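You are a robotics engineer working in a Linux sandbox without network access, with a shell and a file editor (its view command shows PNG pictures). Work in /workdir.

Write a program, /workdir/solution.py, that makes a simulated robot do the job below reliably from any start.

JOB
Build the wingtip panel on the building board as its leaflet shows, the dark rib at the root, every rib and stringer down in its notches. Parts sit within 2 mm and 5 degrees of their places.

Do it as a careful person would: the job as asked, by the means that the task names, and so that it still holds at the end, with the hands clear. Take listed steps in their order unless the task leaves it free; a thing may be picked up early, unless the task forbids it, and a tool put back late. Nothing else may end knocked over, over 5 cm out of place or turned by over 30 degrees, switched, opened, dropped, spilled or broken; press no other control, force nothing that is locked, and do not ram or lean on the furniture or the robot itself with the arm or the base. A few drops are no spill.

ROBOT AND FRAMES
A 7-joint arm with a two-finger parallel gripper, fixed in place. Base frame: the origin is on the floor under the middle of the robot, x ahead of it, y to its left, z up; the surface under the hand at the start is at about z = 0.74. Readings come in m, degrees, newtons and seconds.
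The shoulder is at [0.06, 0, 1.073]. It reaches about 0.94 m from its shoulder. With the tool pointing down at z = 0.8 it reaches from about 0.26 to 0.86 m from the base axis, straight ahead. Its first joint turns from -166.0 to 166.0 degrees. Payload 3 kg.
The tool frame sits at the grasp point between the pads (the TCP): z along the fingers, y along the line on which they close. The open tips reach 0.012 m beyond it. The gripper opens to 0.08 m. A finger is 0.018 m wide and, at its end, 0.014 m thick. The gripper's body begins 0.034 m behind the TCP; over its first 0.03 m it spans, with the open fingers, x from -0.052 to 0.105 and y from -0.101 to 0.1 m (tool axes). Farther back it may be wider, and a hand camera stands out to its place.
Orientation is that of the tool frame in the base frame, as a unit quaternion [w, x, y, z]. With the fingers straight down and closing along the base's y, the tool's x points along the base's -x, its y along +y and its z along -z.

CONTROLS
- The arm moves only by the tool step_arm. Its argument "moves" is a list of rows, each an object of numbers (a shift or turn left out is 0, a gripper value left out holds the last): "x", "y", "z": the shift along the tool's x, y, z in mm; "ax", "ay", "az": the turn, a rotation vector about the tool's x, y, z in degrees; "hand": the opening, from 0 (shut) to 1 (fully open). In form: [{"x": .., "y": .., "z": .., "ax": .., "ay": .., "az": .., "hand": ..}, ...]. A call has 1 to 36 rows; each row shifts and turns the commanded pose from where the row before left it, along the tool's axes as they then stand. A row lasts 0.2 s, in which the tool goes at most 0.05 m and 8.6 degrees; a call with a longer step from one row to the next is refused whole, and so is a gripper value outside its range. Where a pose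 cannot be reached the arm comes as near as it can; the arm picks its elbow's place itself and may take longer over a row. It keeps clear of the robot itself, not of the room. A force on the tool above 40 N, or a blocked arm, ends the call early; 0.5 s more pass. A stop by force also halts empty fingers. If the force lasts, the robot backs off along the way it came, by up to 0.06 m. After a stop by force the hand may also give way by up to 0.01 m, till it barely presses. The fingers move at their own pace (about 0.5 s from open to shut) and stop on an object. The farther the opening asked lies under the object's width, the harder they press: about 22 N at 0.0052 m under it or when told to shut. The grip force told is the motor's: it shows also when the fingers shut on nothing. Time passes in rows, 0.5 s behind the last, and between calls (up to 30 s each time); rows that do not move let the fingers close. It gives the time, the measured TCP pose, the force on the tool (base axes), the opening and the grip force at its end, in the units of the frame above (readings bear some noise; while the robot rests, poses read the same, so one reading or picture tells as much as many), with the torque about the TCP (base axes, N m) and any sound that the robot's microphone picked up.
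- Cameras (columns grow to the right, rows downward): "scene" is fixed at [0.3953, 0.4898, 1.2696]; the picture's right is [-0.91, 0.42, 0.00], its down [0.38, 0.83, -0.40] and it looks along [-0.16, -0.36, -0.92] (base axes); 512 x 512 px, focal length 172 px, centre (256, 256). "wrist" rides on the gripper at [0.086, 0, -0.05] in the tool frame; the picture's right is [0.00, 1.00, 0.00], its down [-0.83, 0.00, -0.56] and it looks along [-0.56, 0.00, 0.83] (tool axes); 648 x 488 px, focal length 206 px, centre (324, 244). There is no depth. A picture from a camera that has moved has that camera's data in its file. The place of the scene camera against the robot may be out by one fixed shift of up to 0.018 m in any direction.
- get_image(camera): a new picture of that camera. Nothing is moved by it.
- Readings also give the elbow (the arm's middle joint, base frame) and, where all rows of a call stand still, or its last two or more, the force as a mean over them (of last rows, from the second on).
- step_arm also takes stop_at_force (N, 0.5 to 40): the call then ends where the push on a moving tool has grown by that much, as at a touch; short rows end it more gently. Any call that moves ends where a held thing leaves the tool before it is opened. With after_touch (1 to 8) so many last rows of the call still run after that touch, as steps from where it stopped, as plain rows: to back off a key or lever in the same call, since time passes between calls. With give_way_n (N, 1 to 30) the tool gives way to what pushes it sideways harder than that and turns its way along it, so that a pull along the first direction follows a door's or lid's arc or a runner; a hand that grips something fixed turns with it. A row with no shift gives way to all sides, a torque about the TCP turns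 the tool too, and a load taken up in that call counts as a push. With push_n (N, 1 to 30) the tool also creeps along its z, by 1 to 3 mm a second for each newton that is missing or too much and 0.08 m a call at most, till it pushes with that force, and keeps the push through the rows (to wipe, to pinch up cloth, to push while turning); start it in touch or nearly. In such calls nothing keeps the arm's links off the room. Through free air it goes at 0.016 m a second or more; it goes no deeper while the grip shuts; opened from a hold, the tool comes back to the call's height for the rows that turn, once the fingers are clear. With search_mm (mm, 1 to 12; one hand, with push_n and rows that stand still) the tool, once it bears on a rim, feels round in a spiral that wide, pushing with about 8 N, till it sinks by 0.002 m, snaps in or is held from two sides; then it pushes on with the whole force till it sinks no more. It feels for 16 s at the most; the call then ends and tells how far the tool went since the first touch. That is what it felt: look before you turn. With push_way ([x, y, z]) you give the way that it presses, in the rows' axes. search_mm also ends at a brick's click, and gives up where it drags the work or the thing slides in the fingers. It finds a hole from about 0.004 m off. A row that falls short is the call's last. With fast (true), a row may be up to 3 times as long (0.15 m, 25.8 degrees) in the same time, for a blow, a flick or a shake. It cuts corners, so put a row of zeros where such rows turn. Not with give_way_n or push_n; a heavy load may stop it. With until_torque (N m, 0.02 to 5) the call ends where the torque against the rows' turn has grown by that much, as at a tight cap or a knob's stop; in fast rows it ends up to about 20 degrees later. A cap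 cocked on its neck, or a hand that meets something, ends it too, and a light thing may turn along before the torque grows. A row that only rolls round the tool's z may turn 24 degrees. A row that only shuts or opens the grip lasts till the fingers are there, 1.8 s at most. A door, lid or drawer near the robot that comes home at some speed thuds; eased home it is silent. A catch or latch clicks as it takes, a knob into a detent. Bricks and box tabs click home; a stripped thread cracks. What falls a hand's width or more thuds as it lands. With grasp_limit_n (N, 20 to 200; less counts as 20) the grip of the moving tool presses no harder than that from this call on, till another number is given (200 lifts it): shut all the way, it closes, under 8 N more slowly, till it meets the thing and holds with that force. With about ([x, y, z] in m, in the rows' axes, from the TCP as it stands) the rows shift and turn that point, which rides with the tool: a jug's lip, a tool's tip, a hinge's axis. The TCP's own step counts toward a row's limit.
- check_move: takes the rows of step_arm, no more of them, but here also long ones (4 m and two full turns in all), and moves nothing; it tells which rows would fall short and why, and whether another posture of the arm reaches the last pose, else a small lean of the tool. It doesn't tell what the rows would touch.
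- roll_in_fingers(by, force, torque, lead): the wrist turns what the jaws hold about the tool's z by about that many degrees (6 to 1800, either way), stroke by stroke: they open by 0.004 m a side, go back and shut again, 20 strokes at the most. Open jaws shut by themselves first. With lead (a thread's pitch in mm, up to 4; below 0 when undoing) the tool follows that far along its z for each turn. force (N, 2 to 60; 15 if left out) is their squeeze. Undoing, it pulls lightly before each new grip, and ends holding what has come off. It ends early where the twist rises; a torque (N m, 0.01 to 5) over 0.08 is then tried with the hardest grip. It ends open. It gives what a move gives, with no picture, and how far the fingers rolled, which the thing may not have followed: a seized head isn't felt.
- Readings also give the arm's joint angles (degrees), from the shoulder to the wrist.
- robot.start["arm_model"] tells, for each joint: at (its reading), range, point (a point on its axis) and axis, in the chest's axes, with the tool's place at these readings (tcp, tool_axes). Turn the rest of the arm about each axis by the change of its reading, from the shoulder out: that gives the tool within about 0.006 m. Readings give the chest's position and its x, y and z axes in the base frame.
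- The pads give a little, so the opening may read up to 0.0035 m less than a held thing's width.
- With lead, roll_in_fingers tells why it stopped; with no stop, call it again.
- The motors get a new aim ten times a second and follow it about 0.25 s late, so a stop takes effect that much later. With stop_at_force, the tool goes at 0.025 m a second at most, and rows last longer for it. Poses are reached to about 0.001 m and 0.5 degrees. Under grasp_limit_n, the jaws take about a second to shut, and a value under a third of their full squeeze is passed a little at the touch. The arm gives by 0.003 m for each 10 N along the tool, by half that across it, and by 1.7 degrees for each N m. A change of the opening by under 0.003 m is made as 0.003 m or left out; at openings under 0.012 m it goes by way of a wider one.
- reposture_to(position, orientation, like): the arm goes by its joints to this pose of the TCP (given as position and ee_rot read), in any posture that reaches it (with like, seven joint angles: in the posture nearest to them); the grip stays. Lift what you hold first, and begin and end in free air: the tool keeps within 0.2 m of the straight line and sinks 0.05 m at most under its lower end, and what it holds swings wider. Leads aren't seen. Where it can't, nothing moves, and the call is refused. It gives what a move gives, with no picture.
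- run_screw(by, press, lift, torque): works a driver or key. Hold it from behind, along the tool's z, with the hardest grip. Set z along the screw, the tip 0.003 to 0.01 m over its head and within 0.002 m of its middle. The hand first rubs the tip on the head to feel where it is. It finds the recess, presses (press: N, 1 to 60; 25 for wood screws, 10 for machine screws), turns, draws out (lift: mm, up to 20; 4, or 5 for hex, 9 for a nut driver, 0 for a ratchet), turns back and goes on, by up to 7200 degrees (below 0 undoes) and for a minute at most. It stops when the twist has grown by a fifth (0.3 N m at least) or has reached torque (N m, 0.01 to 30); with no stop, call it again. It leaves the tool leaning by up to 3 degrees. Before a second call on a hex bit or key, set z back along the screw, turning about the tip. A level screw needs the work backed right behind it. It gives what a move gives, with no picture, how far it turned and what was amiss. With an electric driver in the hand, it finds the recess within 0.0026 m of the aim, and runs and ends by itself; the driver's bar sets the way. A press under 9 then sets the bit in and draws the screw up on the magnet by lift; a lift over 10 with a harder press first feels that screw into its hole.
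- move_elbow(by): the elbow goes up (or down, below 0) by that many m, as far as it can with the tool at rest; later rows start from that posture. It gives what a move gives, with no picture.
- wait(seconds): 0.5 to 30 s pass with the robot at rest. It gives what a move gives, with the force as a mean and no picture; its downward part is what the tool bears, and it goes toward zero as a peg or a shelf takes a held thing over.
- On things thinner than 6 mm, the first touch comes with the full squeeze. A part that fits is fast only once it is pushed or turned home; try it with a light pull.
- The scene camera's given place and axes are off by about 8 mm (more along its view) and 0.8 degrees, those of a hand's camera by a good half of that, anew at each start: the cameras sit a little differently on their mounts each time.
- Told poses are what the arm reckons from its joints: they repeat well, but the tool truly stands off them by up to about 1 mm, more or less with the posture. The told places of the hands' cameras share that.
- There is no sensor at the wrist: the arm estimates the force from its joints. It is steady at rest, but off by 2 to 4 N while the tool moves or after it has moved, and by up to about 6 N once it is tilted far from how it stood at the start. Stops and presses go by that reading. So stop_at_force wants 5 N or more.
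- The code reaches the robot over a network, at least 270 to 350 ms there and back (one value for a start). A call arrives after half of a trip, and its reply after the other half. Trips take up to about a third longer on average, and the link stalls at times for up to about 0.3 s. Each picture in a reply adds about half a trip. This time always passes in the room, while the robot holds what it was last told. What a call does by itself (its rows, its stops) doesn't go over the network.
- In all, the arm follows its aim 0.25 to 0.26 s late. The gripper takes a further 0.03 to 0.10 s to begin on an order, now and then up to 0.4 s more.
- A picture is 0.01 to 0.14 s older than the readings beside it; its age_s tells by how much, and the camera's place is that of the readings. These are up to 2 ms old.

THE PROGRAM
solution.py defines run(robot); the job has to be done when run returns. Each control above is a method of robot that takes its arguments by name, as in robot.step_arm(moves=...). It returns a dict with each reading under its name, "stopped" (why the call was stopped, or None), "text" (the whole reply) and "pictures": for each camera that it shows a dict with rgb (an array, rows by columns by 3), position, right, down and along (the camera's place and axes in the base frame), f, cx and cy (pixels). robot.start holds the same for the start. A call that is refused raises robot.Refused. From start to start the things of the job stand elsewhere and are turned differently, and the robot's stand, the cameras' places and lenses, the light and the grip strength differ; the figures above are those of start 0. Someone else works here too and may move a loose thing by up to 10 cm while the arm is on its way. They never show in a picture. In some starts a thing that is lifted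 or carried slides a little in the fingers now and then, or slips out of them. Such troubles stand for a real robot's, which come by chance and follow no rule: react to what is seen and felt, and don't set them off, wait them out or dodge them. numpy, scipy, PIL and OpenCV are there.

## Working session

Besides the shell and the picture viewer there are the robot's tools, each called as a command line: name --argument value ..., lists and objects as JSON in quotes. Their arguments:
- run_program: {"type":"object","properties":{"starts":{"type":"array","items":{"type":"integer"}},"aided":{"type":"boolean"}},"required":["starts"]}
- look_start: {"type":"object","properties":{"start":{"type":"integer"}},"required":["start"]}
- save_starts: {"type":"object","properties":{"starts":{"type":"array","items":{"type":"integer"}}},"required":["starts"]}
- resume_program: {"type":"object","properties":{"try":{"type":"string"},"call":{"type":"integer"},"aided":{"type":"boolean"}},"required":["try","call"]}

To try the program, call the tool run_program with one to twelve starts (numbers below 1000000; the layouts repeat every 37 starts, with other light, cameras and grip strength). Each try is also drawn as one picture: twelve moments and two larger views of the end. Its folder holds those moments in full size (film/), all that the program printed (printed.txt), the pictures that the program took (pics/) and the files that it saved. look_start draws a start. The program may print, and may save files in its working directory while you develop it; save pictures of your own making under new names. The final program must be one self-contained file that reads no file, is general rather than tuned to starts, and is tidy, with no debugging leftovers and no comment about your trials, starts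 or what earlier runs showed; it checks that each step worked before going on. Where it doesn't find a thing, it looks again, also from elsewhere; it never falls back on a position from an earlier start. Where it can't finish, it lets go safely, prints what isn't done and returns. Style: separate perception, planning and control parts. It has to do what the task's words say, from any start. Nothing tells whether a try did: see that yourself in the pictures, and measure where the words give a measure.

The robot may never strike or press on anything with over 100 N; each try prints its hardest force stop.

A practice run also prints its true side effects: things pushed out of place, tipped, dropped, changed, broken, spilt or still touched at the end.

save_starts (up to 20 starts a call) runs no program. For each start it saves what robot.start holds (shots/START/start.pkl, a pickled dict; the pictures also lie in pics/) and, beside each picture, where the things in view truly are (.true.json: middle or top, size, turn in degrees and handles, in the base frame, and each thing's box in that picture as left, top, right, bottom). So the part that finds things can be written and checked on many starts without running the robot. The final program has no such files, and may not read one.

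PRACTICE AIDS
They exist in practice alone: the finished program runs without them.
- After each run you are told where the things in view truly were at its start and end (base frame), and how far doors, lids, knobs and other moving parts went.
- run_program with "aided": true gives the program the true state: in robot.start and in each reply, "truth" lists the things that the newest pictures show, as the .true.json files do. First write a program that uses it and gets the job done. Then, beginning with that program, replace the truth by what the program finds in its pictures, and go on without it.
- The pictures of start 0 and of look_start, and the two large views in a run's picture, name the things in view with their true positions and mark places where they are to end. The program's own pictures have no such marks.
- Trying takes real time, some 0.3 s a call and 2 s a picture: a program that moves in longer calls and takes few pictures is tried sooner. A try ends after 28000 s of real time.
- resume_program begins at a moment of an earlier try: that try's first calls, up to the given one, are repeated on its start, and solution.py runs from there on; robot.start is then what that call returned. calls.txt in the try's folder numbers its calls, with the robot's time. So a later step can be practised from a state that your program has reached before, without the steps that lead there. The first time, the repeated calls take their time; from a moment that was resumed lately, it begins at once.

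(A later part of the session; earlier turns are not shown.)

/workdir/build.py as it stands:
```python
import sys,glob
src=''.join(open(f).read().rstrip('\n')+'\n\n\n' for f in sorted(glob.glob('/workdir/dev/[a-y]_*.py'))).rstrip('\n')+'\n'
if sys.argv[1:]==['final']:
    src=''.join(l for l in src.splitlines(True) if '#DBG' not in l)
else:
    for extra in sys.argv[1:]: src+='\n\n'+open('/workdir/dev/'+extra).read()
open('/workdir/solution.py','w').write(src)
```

run_program --starts '[3,10,17,24,31,38,45,52,59,66]'

```text
start 3: the program ran to its end; ended at 609 s after 367 calls; force stops 0; side effects: none; picture: runs/050_start3/film.png
truly, at the start (base frame, m): building board middle [0.433, 0.484, 0.752], turned -44.0 degrees; leading edge strip middle [0.612, 0.272, 0.763], turned 67.0 degrees; trailing edge strip middle [0.654, 0.254, 0.759], turned 67.0 degrees; slotted spar middle [0.753, 0.213, 0.765], turned 67.0 degrees; dark root rib middle [0.256, 0.743, 0.763], turned -35.0 degrees; wing rib middle [0.2, 0.781, 0.763], turned -35.0 degrees; wing rib middle [0.172, 0.801, 0.763], turned -35.0 degrees; wing rib middle [0.228, 0.762, 0.763], turned -35.0 degrees; wing rib middle [0.284, 0.724, 0.763], turned -35.0 degrees; wing rib middle [0.312, 0.704, 0.763], turned -35.0 degrees; square stringer middle [0.691, 0.239, 0.757], turned 67.0 degrees; square stringer middle [0.721, 0.226, 0.757], turned 67.0 degrees; rib holder middle [0.242, 0.753, 0.747], turned -35.0 degrees
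truly, at the end (base frame, m): building board middle [0.433, 0.484, 0.752], turned -44.0 degrees; leading edge strip middle [0.484, 0.537, 0.765], turned -44.0 degrees; trailing edge strip middle [0.381, 0.43, 0.761], turned -44.0 degrees; slotted spar middle [0.447, 0.498, 0.767], turned 136.0 degrees; dark root rib middle [0.333, 0.582, 0.771], turned -44.0 degrees; wing rib middle [0.494, 0.426, 0.771], turned -44.0 degrees; wing rib middle [0.373, 0.543, 0.771], turned -44.0 degrees; wing rib middle [0.534, 0.387, 0.771], turned -44.0 degrees; wing rib middle [0.414, 0.504, 0.771], turned -44.0 degrees; wing rib middle [0.454, 0.465, 0.771], turned -44.0 degrees; square stringer middle [0.419, 0.469, 0.775], turned 136.0 degrees; square stringer middle [0.464, 0.516, 0.781], turned 136.0 degrees; strip rest middle [0.681, 0.243, 0.751], turned 67.0 degrees; leaflet middle [0.583, 0.725, 0.873], turned -46.0 degrees
the rib has slipped out of the fingers
the stringer has slipped out of the fingers
the panel is built

start 10: the program ran to its end; ended at 876 s after 515 calls; force stops 2, the hardest at 40 N; side effects: none; picture: runs/050_start10/film.png
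truly, at the start (base frame, m): building board middle [0.461, 0.454, 0.752], turned -44.0 degrees; leading edge strip middle [0.686, 0.27, 0.763], turned 49.0 degrees; trailing edge strip middle [0.72, 0.241, 0.759], turned 49.0 degrees; slotted spar middle [0.802, 0.17, 0.765], turned 49.0 degrees; dark root rib middle [0.237, 0.699, 0.763], turned -31.0 degrees; wing rib middle [0.179, 0.735, 0.763], turned -31.0 degrees; wing rib middle [0.15, 0.752, 0.763], turned -31.0 degrees; wing rib middle [0.208, 0.717, 0.763], turned -31.0 degrees; wing rib middle [0.266, 0.682, 0.763], turned -31.0 degrees; wing rib middle [0.295, 0.664, 0.763], turned -31.0 degrees; square stringer middle [0.751, 0.214, 0.757], turned 49.0 degrees; square stringer middle [0.776, 0.193, 0.757], turned 49.0 degrees; leaflet middle [0.63, 0.645, 0.873], turned -40.0 degrees; strip rest middle [0.743, 0.221, 0.751], turned 49.0 degrees
truly, at the end (base frame, m): building board middle [0.461, 0.454, 0.752], turned -44.0 degrees; leading edge strip middle [0.512, 0.507, 0.765], turned -44.0 degrees; trailing edge strip middle [0.409, 0.401, 0.761], turned -44.0 degrees; slotted spar middle [0.474, 0.468, 0.767], turned 136.0 degrees; dark root rib middle [0.361, 0.553, 0.771], turned -44.0 degrees; wing rib middle [0.561, 0.357, 0.771], turned -44.0 degrees; wing rib middle [0.441, 0.474, 0.771], turned -44.0 degrees; wing rib middle [0.521, 0.396, 0.771], turned -44.0 degrees; wing rib middle [0.481, 0.435, 0.771], turned -44.0 degrees; wing rib middle [0.401, 0.514, 0.771], turned -44.0 degrees; square stringer middle [0.492, 0.486, 0.781], turned 136.0 degrees; square stringer middle [0.447, 0.439, 0.775], turned 136.0 degrees; leaflet middle [0.63, 0.645, 0.873], turned -40.0 degrees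; strip rest middle [0.743, 0.221, 0.751], turned 49.0 degrees
the leading edge has slipped out of the fingers
the rib has slipped out of the fingers
the stringer has slipped out of the fingers
the panel is built

start 17: the program ran to its end; ended at 585 s after 362 calls; force stops 0; side effects: none; picture: runs/050_start17/film.png
truly, at the start (base frame, m): building board middle [0.313, 0.429, 0.752], turned -54.0 degrees; leading edge strip middle [0.601, 0.334, 0.763], turned 30.0 degrees; trailing edge strip middle [0.624, 0.295, 0.759], turned 30.0 degrees; slotted spar middle [0.677, 0.202, 0.765], turned 30.0 degrees; dark root rib middle [0.088, 0.663, 0.763], turned -71.0 degrees; wing rib middle [0.066, 0.727, 0.763], turned -71.0 degrees; wing rib middle [0.055, 0.759, 0.763], turned -71.0 degrees; wing rib middle [0.077, 0.695, 0.763], turned -71.0 degrees; wing rib middle [0.099, 0.631, 0.763], turned -71.0 degrees; wing rib middle [0.109, 0.598, 0.763], turned -71.0 degrees; square stringer middle [0.643, 0.261, 0.757], turned 30.0 degrees; square stringer middle [0.66, 0.232, 0.757], turned 30.0 degrees; leaflet middle [0.457, 0.708, 0.873], turned -45.0 degrees; rib holder middle [0.082, 0.679, 0.747], turned -71.0 degrees
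truly, at the end (base frame, m): building board middle [0.313, 0.429, 0.752], turned -54.0 degrees; leading edge strip middle [0.373, 0.473, 0.765], turned -54.0 degrees; trailing edge strip middle [0.252, 0.386, 0.761], turned -54.0 degrees; slotted spar middle [0.329, 0.441, 0.767], turned 126.0 degrees; dark root rib middle [0.232, 0.544, 0.771], turned -54.0 degrees; wing rib middle [0.363, 0.362, 0.771], turned -54.0 degrees; wing rib middle [0.265, 0.498, 0.771], turned -54.0 degrees; wing rib middle [0.33, 0.407, 0.771], turned -54.0 degrees; wing rib middle [0.297, 0.453, 0.771], turned -54.0 degrees; wing rib middle [0.396, 0.317, 0.771], turned -54.0 degrees; square stringer middle [0.349, 0.456, 0.781], turned 126.0 degrees; square stringer middle [0.297, 0.418, 0.775], turned 126.0 degrees; strip rest middle [0.639, 0.269, 0.751], turned 30.0 degrees; leaflet middle [0.457, 0.708, 0.873], turned -45.0 degrees
the trailing edge has slipped out of the fingers
the stringer has slipped out of the fingers
the panel is built

start 24: the program ran to its end; ended at 852 s after 496 calls; force stops 2, the hardest at 40 N; side effects: none; picture: runs/050_start24/film.png
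truly, at the start (base frame, m): building board middle [0.319, 0.52, 0.752], turned -44.0 degrees; leading edge strip middle [0.539, 0.35, 0.763], turned 62.0 degrees; trailing edge strip middle [0.579, 0.328, 0.759], turned 62.0 degrees; slotted spar middle [0.674, 0.277, 0.765], turned 62.0 degrees; dark root rib middle [0.13, 0.771, 0.763], turned -28.0 degrees; wing rib middle [0.07, 0.802, 0.763], turned -28.0 degrees; wing rib middle [0.04, 0.818, 0.763], turned -28.0 degrees; wing rib middle [0.1, 0.787, 0.763], turned -28.0 degrees; wing rib middle [0.161, 0.755, 0.763], turned -28.0 degrees; wing rib middle [0.191, 0.739, 0.763], turned -28.0 degrees; square stringer middle [0.614, 0.309, 0.757], turned 62.0 degrees; square stringer middle [0.643, 0.294, 0.757], turned 62.0 degrees
truly, at the end (base frame, m): building board middle [0.319, 0.52, 0.752], turned -44.0 degrees; leading edge strip middle [0.371, 0.573, 0.765], turned -44.0 degrees; trailing edge strip middle [0.267, 0.467, 0.761], turned -44.0 degrees; slotted spar middle [0.333, 0.535, 0.767], turned 136.0 degrees; dark root rib middle [0.22, 0.619, 0.771], turned -44.0 degrees; wing rib middle [0.38, 0.462, 0.771], turned -44.0 degrees; wing rib middle [0.42, 0.423, 0.771], turned -44.0 degrees; wing rib middle [0.34, 0.501, 0.771], turned -44.0 degrees; wing rib middle [0.3, 0.541, 0.771], turned -44.0 degrees; wing rib middle [0.26, 0.58, 0.771], turned -44.0 degrees; square stringer middle [0.306, 0.506, 0.775], turned 136.0 degrees; square stringer middle [0.35, 0.553, 0.781], turned 136.0 degrees; leaflet middle [0.483, 0.724, 0.873], turned -46.0 degrees; rib holder middle [0.115, 0.778, 0.747], turned -28.0 degrees; strip rest middle [0.605, 0.314, 0.751], turned 62.0 degrees
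the rib has slipped out of the fingers
the stringer has slipped out of the fingers
the panel is built

start 31: the program ran to its end; ended at 685 s after 422 calls; force stops 0; side effects: none; picture: runs/050_start31/film.png
truly, at the start (base frame, m): building board middle [0.474, 0.429, 0.752], turned -47.0 degrees; leading edge strip middle [0.702, 0.315, 0.763], turned 50.0 degrees; trailing edge strip middle [0.736, 0.286, 0.759], turned 50.0 degrees; slotted spar middle [0.838, 0.154, 0.751], turned -146.0 degrees; dark root rib middle [0.203, 0.573, 0.763], turned -50.0 degrees; wing rib middle [0.159, 0.624, 0.763], turned -50.0 degrees; wing rib middle [0.137, 0.65, 0.763], turned -50.0 degrees; wing rib middle [0.181, 0.599, 0.763], turned -50.0 degrees; wing rib middle [0.225, 0.547, 0.763], turned -50.0 degrees; wing rib middle [0.247, 0.521, 0.763], turned -50.0 degrees; square stringer middle [0.767, 0.26, 0.757], turned 50.0 degrees; square stringer middle [0.792, 0.239, 0.757], turned 50.0 degrees
truly, at the end (base frame, m): building board middle [0.474, 0.429, 0.752], turned -47.0 degrees; leading edge strip middle [0.528, 0.48, 0.765], turned -47.0 degrees; trailing edge strip middle [0.42, 0.378, 0.761], turned -47.0 degrees; slotted spar middle [0.489, 0.442, 0.767], turned -47.0 degrees; dark root rib middle [0.379, 0.531, 0.771], turned -47.0 degrees; wing rib middle [0.417, 0.49, 0.771], turned -47.0 degrees; wing rib middle [0.455, 0.45, 0.771], turned -47.0 degrees; wing rib middle [0.571, 0.328, 0.771], turned -47.0 degrees; wing rib middle [0.533, 0.368, 0.771], turned -47.0 degrees; wing rib middle [0.494, 0.409, 0.771], turned -47.0 degrees; square stringer middle [0.459, 0.415, 0.775], turned 133.0 degrees;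 square stringer middle [0.507, 0.459, 0.781], turned 134.0 degrees; strip rest middle [0.759, 0.267, 0.751], turned 50.0 degrees; leaflet middle [0.596, 0.633, 0.873], turned -44.0 degrees
the rib has slipped out of the fingers
the stringer has slipped out of the fingers
the panel is built

start 38: the program ran to its end; ended at 734 s after 432 calls; force stops 0; side effects: none; picture: runs/050_start38/film.png
truly, at the start (base frame, m): building board middle [0.363, 0.397, 0.752], turned -39.0 degrees; leading edge strip middle [0.536, 0.181, 0.763], turned 56.0 degrees; trailing edge strip middle [0.573, 0.156, 0.759], turned 56.0 degrees; slotted spar middle [0.743, 0.11, 0.751], turned -138.0 degrees; dark root rib middle [0.124, 0.639, 0.763], turned -76.0 degrees; wing rib middle [0.108, 0.705, 0.763], turned -76.0 degrees; wing rib middle [0.1, 0.738, 0.763], turned -76.0 degrees; wing rib middle [0.116, 0.672, 0.763], turned -76.0 degrees; wing rib middle [0.132, 0.606, 0.763], turned -76.0 degrees; wing rib middle [0.14, 0.573, 0.763], turned -76.0 degrees; square stringer middle [0.607, 0.134, 0.757], turned 56.0 degrees; square stringer middle [0.634, 0.116, 0.757], turned 56.0 degrees; rib holder middle [0.12, 0.655, 0.747], turned -76.0 degrees
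truly, at the end (base frame, m): building board middle [0.363, 0.397, 0.752], turned -39.0 degrees; leading edge strip middle [0.41, 0.454, 0.765], turned -39.0 degrees; trailing edge strip middle [0.316, 0.339, 0.761], turned -39.0 degrees; slotted spar middle [0.376, 0.412, 0.767], turned -39.0 degrees; dark root rib middle [0.255, 0.485, 0.771], turned -39.0 degrees; wing rib middle [0.342, 0.414, 0.771], turned -39.0 degrees; wing rib middle [0.385, 0.379, 0.771], turned -39.0 degrees; wing rib middle [0.472, 0.309, 0.771], turned -39.0 degrees; wing rib middle [0.429, 0.344, 0.771], turned -39.0 degrees; wing rib middle [0.298, 0.45, 0.771], turned -39.0 degrees; square stringer middle [0.35, 0.381, 0.775], turned 141.0 degrees; square stringer middle [0.391, 0.431, 0.781], turned 141.0 degrees; strip rest middle [0.598, 0.14, 0.751], turned 56.0 degrees; leaflet middle [0.553, 0.594, 0.873], turned -45.0 degrees
the rib has slipped out of the fingers
the stringer has slipped out of the fingers
the panel is built

start 45: the program ran to its end; ended at 547 s after 355 calls; force stops 0; side effects: none; picture: runs/050_start45/film.png
truly, at the start (base frame, m): building board middle [0.302, 0.465, 0.752], turned -46.0 degrees; leading edge strip middle [0.463, 0.315, 0.763], turned 45.0 degrees; trailing edge strip middle [0.495, 0.283, 0.759], turned 45.0 degrees; slotted spar middle [0.645, 0.225, 0.751], turned 47.0 degrees; dark root rib middle [0.036, 0.685, 0.763], turned -66.0 degrees; wing rib middle [0.008, 0.747, 0.763], turned -66.0 degrees; wing rib middle [-0.005, 0.779, 0.763], turned -66.0 degrees; wing rib middle [0.022, 0.716, 0.763], turned -66.0 degrees; wing rib middle [0.049, 0.654, 0.763], turned -66.0 degrees; wing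 rib middle [0.063, 0.623, 0.763], turned -66.0 degrees; square stringer middle [0.523, 0.255, 0.757], turned 45.0 degrees; square stringer middle [0.547, 0.231, 0.757], turned 45.0 degrees; strip rest middle [0.516, 0.262, 0.751], turned 45.0 degrees
truly, at the end (base frame, m): building board middle [0.302, 0.465, 0.752], turned -46.0 degrees; leading edge strip middle [0.355, 0.516, 0.765], turned -46.0 degrees; trailing edge strip middle [0.249, 0.413, 0.761], turned -46.0 degrees; slotted spar middle [0.316, 0.479, 0.767], turned 134.0 degrees; dark root rib middle [0.206, 0.566, 0.771], turned -46.0 degrees; wing rib middle [0.245, 0.526, 0.771], turned -46.0 degrees; wing rib middle [0.322, 0.445, 0.771], turned -46.0 degrees; wing rib middle [0.361, 0.405, 0.771], turned -46.0 degrees; wing rib middle [0.4, 0.365, 0.771], turned -46.0 degrees; wing rib middle [0.283, 0.486, 0.771], turned -46.0 degrees; square stringer middle [0.334, 0.497, 0.781], turned 134.0 degrees; square stringer middle [0.288, 0.451, 0.775], turned 134.0 degrees; strip rest middle [0.516, 0.262, 0.751], turned 45.0 degrees; leaflet middle [0.421, 0.679, 0.873], turned -49.0 degrees
the rib has slipped out of the fingers
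the stringer has slipped out of the fingers
the panel is built

start 52: the program ran to its end; ended at 608 s after 351 calls; force stops 0; side effects: none; picture: runs/050_start52/film.png
truly, at the start (base frame, m): building board middle [0.549, 0.085, 0.752], turned -97.0 degrees; leading edge strip middle [0.532, -0.171, 0.763], turned 4.0 degrees; trailing edge strip middle [0.536, -0.215, 0.759], turned 4.0 degrees; slotted spar middle [0.543, -0.323, 0.765], turned 4.0 degrees; dark root rib middle [0.616, 0.426, 0.763], turned -80.0 degrees; wing rib middle [0.605, 0.493, 0.763], turned -80.0 degrees; wing rib middle [0.599, 0.527, 0.763], turned -80.0 degrees; wing rib middle [0.611, 0.46, 0.763], turned -80.0 degrees; wing rib middle [0.622, 0.393, 0.763], turned -80.0 degrees; wing rib middle [0.628, 0.359, 0.763], turned -80.0 degrees; square stringer middle [0.538, -0.255, 0.757], turned 4.0 degrees; square stringer middle [0.541, -0.288, 0.757], turned 4.0 degrees
truly, at the end (base frame, m): building board middle [0.549, 0.085, 0.752], turned -97.0 degrees; leading edge strip middle [0.622, 0.077, 0.765], turned -97.0 degrees; trailing edge strip middle [0.475, 0.094, 0.761], turned -97.0 degrees; slotted spar middle [0.568, 0.084, 0.767], turned 83.0 degrees; dark root rib middle [0.566, 0.225, 0.771], turned -97.0 degrees; wing rib middle [0.533, -0.053, 0.771], turned -97.0 degrees; wing rib middle [0.546, 0.058, 0.771], turned -97.0 degrees; wing rib middle [0.553, 0.113, 0.771], turned -97.0 degrees; wing rib middle [0.54, 0.002, 0.771], turned -97.0 degrees; wing rib middle [0.559, 0.169, 0.771], turned -97.0 degrees; square stringer middle [0.593, 0.081, 0.781], turned 83.0 degrees; square stringer middle [0.529, 0.088,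 0.775], turned 83.0 degrees; strip rest middle [0.538, -0.246, 0.751], turned 4.0 degrees; leaflet middle [0.806, 0.098, 0.873], turned -87.0 degrees
the spar has slipped out of the fingers
the stringer has slipped out of the fingers
the panel is built

start 59: the program ran to its end; ended at 589 s after 368 calls; force stops 0; side effects: none; picture: runs/050_start59/film.png
truly, at the start (base frame, m): building board middle [0.699, 0.089, 0.752], turned -93.0 degrees; leading edge strip middle [0.721, -0.16, 0.763], turned 0.0 degrees; trailing edge strip middle [0.722, -0.205, 0.759], turned 0.0 degrees; slotted spar middle [0.725, -0.362, 0.751], turned 179.0 degrees; dark root rib middle [0.691, 0.39, 0.763], turned -82.0 degrees; wing rib middle [0.682, 0.457, 0.763], turned -82.0 degrees; wing rib middle [0.677, 0.491, 0.763], turned -82.0 degrees; wing rib middle [0.686, 0.424, 0.763], turned -82.0 degrees; wing rib middle [0.696, 0.356, 0.763], turned -82.0 degrees; wing rib middle [0.701, 0.323, 0.763], turned -82.0 degrees; square stringer middle [0.722, -0.245, 0.757], turned 0.0 degrees; square stringer middle [0.722, -0.278, 0.757], turned 0.0 degrees; rib holder middle [0.689, 0.407, 0.747], turned -82.0 degrees
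truly, at the end (base frame, m): building board middle [0.699, 0.089, 0.752], turned -93.0 degrees; leading edge strip middle [0.773, 0.086, 0.765], turned -93.0 degrees; trailing edge strip middle [0.625, 0.093, 0.761], turned -93.0 degrees; slotted spar middle [0.719, 0.089, 0.767], turned -93.0 degrees; dark root rib middle [0.707, 0.229, 0.771], turned -93.0 degrees; wing rib middle [0.699, 0.062, 0.771], turned -93.0 degrees; wing rib middle [0.694, -0.05, 0.771], turned -93.0 degrees; wing rib middle [0.696, 0.006, 0.771], turned -93.0 degrees; wing rib middle [0.702, 0.118, 0.771], turned -93.0 degrees; wing rib middle [0.704, 0.173, 0.771], turned -93.0 degrees; square stringer middle [0.744, 0.088, 0.781], turned 87.0 degrees; square stringer middle [0.679, 0.09, 0.775], turned 87.0 degrees; strip rest middle [0.722, -0.235, 0.751], turned 0.0 degrees; leaflet middle [0.961, 0.112, 0.873], turned -89.0 degrees
the arm was stopped: injected drop
the rib has slipped out of the fingers
the stringer has slipped out of the fingers
the panel is built

start 66: the program ran to its end; ended at 831 s after 465 calls; force stops 0; side effects: none; picture: runs/050_start66/film.png
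truly, at the start (base frame, m): building board middle [0.381, 0.494, 0.752], turned -47.0 degrees; leading edge strip middle [0.545, 0.328, 0.763], turned 45.0 degrees; trailing edge strip middle [0.577, 0.297, 0.759], turned 45.0 degrees; slotted spar middle [0.692, 0.184, 0.751], turned 53.0 degrees; dark root rib middle [0.128, 0.715, 0.763], turned -68.0 degrees; wing rib middle [0.102, 0.778, 0.763], turned -68.0 degrees; wing rib middle [0.089, 0.81, 0.763], turned -68.0 degrees; wing rib middle [0.115, 0.747, 0.763], turned -68.0 degrees; wing rib middle [0.141, 0.684, 0.763], turned -68.0 degrees; wing rib middle [0.154, 0.652, 0.763], turned -68.0 degrees; square stringer middle [0.605, 0.269, 0.757], turned 45.0 degrees; square stringer middle [0.629, 0.245, 0.757], turned 45.0 degrees; strip rest middle [0.598, 0.276, 0.751], turned 45.0 degrees
truly, at the end (base frame, m): building board middle [0.381, 0.494, 0.752], turned -47.0 degrees; leading edge strip middle [0.435, 0.544, 0.765], turned -47.0 degrees; trailing edge strip middle [0.327, 0.443, 0.761], turned -47.0 degrees; slotted spar middle [0.395, 0.507, 0.767], turned 133.0 degrees; dark root rib middle [0.286, 0.596, 0.771], turned -47.0 degrees; wing rib middle [0.362, 0.515, 0.771], turned -47.0 degrees; wing rib middle [0.324, 0.556, 0.771], turned -47.0 degrees; wing rib middle [0.478, 0.393, 0.771], turned -47.0 degrees; wing rib middle [0.401, 0.474, 0.771], turned -47.0 degrees; wing rib middle [0.439, 0.433, 0.771], turned -47.0 degrees; square stringer middle [0.366, 0.48, 0.775], turned 133.0 degrees; square stringer middle [0.413, 0.525, 0.781], turned 133.0 degrees; leaflet middle [0.516, 0.686, 0.873], turned -46.0 degrees; strip rest middle [0.598, 0.276, 0.751], turned 45.0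 degrees; rib holder middle [0.116, 0.735, 0.747], turned -67.0 degrees
the rib has slipped out of the fingers
the stringer has slipped out of the fingers
the panel is built
```

```bash
cd /workdir && for s in 10 24; do echo == $s; grep -n -B7 -A5 "limit" runs/050_start$s/log.txt | cut -c1-190; done
```

```text
== 10
267-[257]   pushed [16.48 -0.26  0.4   0.1  -0.01 -0.03]
268-[264] fallen? 30 rib [384.   374.49 751.84] 136.40 41.01 0.75
269-[269]   close [384.48 373.99 753.74] 136.22 41.16 -0.26 0.85 0.73
270-[274]    stop: stopped in row 4: the force on the tool changed by as much as was asked; the commanded pose now lies on the row's line, as far along as the tool got
271-[274]   pushed [14.21 -0.15  0.51  0.04 -0.16 -0.03]
272-[282] fallen? 30 rib [384.54 374.06 752.71] 136.31 41.93 0.77
273-[287]   close [384.75 373.81 753.2 ] 136.20 41.19 -0.18 0.83 0.61
274:[292]    stop: stopped in row 3: the force on the tool passed its limit at 40 N (the readings are from after the stop); the commanded pose is now the measured one
275-[292]   pushed [16.21 -0.37  0.5   0.01  0.2  -0.03]
276-[294] grip 0.03 [ 3.   0.  23.5  0.  -0.   0. ] [0. 0. 0. 0. 0. 0.] 17.09 7.80 7.80
277-[296]   near [ 0.19 -0.57  0.12  0.58  0.    0.2 ] 0.92 0.58 128.12
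278-[298]   down [-0.45 -0.18  0.33  0.06 -0.11  0.17] [-0.4 -0.8  0.3]
279-[299]   shut 3.60 4.00 [-0.3 -0.7  0.7]
--
322-[323] INSPECT spar at x 0, y 19 mm [-0.29  0.33  0.45  2.49 -0.04 -0.03] 0.90 0.78 497.70 [0.29 0.41 0.57] 
323-[323] INSPECT dark rib at x -140, y 0 mm [-0.81  0.03  0.14 -0.06  0.1   0.14] 0.81 0.68 285.43 [0.81 0.21 0.27] 
324-[323] INSPECT rib at x -84, y 0 mm [-1.07  0.39  0.34 -0.01 -0.08  0.16] 0.85 0.60 269.60 [1.07 0.59 0.44] 
325-[323] INSPECT rib at x -28, y 0 mm [-0.9   0.19  0.29 -0.17 -0.06  0.39] 0.84 0.62 243.25 [0.91 0.67 0.37] J
326-[323] ===== rib at x 28, y 0 mm
327-[327] fallen? 30 rib [384.15 374.11 752.98] 136.28 40.92 0.76
328-[331]   close [384.3  374.24 753.38] 136.26 41.28 -0.26 0.85 0.71
329:[335]    stop: stopped in row 9: the force on the tool passed its limit at 40 N (the readings are from after the stop); the commanded pose is now the measured one
330-[337]   pushed [ 0.    0.19 -0.3   0.22  0.11  0.  ]
331-[344] fallen? 30 rib [385.57 375.69 754.24] 136.55 1.05 0.80
332-[349]   close [385.55 375.02 756.12] 136.53 0.37 -0.21 0.89 0.71
333-[349] grip 1.16 [ 3.   0.  30.1  0.  -0.   0. ] [0. 0. 0. 0. 0. 0.] 17.39 2.13 2.13
334-[352]   near [-0.93  0.25  0.14  0.14 -0.01 -0.01] 0.97 0.70 229.40
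== 24
424-[306] grip -2.68 [ 21.45 -14.95  11.38   0.    -0.     0.  ] [0. 0. 0. 0. 0. 0.] 39.92 2.95 None
425-[308]   near [-0.6   0.38  0.17 -0.05 -0.01 -0.1 ] 0.85 0.65 357.38
426-[311]   down [-0.03 -0.48  1.46  0.13  0.03  0.16] [-0.9  0.4 -0.9]
427-[312]   shut 29.00 29.92 [-0.9  0.4 -0.9]
428-[315]   put down [-0.15  0.14 -1.01  0.08  0.11  0.07]
429-[322] fallen? 30 rib [239.5  440.08 751.52] 135.70 48.53 0.78
430-[328]   close [239.37 439.92 752.37] 135.64 48.06 -0.06 0.87 0.74
431:[333]    stop: stopped in row 8: the force on the tool passed its limit at 40 N (the readings are from after the stop); the commanded pose is now the measured one
432-[333]   pushed [ 8.85  0.49  1.03 -0.12  0.01 -0.1 ]
433-[339] fallen? 30 rib [241.17 442.04 753.31] 135.68 38.86 0.82
434-[343]   close [241.03 442.15 754.12] 135.65 38.69 -0.18 0.89 0.75
435:[348]    stop: stopped in row 4: the force on the tool passed its limit at 40 N (the readings are from after the stop); the commanded pose is now the measured one
436-[348]   pushed [12.25 -0.56 -0.16 -0.18 -0.14 -0.1 ]
437-[355] fallen? 30 rib [241.01 442.06 753.49] 135.63 38.62 0.83
438-[360]   close [240.98 442.34 753.52] 135.70 38.81 -0.15 0.89 0.77
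439-[364]    stop: stopped in row 9: the force on the tool changed by as much as was asked; the commanded pose now lies on the row's line, as far along as the tool got
440-[366]   pushed [-0.13 -0.06  0.02 -0.12  0.01  0.  ]
```

```bash
cd /workdir && python3 build.py final && python3 chk.py v; cp solution.py v/final_b.py; diff v/final_a.py v/final_b.py; wc -l solution.py; grep -n "open(\|DBG\|log(" solution.py | head; cat meas.py
```

```text
never loaded ['_']
undefined []
2116 lines; long 0
1081c1081
<     beside the fingers.  turned: how the part is turned against its seat as it goes in."""
---
>     beside the fingers as they take it.  turned: how the part is turned against its seat as it goes in."""
1125a1126,1132
> def lies_flat(part, board):
>     """Whether the part lies on the board or on the table with nothing else under it."""
>     is_on_board = BOARD.contains(apply(inv(board), [(*part.middle[:2], BOARD_Z - 5)]))[0]
>     lowest = apply(part.pose, part.shape.points)[:, 2].min()
>     return abs(part.pose[2, 0]) < 0.03 and lowest < (BOARD_Z if is_on_board else TABLE_Z) + 2.5
> 
> 
1256c1263
<             room = finger_room(stance @ hold, opening, others)
---
>             room = least = finger_room(stance @ hold, opening, others)
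1259,1260c1266,1267
<                 room = min(room, finger_room(goal @ turned @ held, kind.width + 8, parts))
<             cost += pick_cost + place_cost + crowding(room)
---
>                 least = min(room, finger_room(goal @ turned @ held, kind.width + 8, parts))
>             cost += pick_cost + place_cost + crowding(least)
1291c1298
<         if room > 2 and tool is not None and points[:, 2].min() < BOARD_Z + 2.5:
---
>         if room > 2 and tool is not None and lies_flat(part, board):
1775a1783
>         self.drags = Counter()
1813c1821,1823
<             if grip.room < 1 and (way := planner.drag(stray, facing, scout.around(stray))):
---
>             may_drag = grip.room < 1 and self.drags[stray.kind] < 3
>             if may_drag and (way := planner.drag(stray, facing, scout.around(stray))):
>                 self.drags[stray.kind] += 1
2080c2090
<         """Puts a part that is still held back where it was taken, or else down where the hand is."""
---
>         """Puts a part that is still held back where it was taken, or else down where the hand is, and rises clear."""
2088a2099,2100
>         with suppress(Setback):
>             hand.rise()
2116 solution.py
from lib import *
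seats=building_order(); 
goal=np.array([apply(s.place,s.kind.shape.middle) for s in seats]); print(goal.round(1).tolist())
ALL=[]
for l in open(sys.argv[1]):
    f=[np.array(x.split(),float) for x in l.split('|')]; n,bx,by,yaw=f[0]; P=np.array(f[1:]); best=None
    # the board's turn is told to a whole degree: take the best within that rounding
    for d in np.linspace(-.5,.5,21):
        L=apply(inv(pose(bx*1e3,by*1e3,756,yaw=yaw+d)),P[:,:3]*1e3)+BOARD.middle*(1,1,0)
        o=[1,0,2,3]+sorted(range(4,9),key=lambda i:L[i,0])+sorted((9,10),key=lambda i:L[i,1]); e=L[o]-goal
        if best is None or (e**2).sum()<(best**2).sum(): best=e
    ALL.append(best); print(int(n),'worst mm',np.linalg.norm(best,axis=1).max().round(1),'part',np.linalg.norm(best,axis=1).argmax(),'worst deg',np.abs((P[:,3]-yaw+90)%180-90).max())
print(np.mean(ALL,0).round(1).tolist())
```

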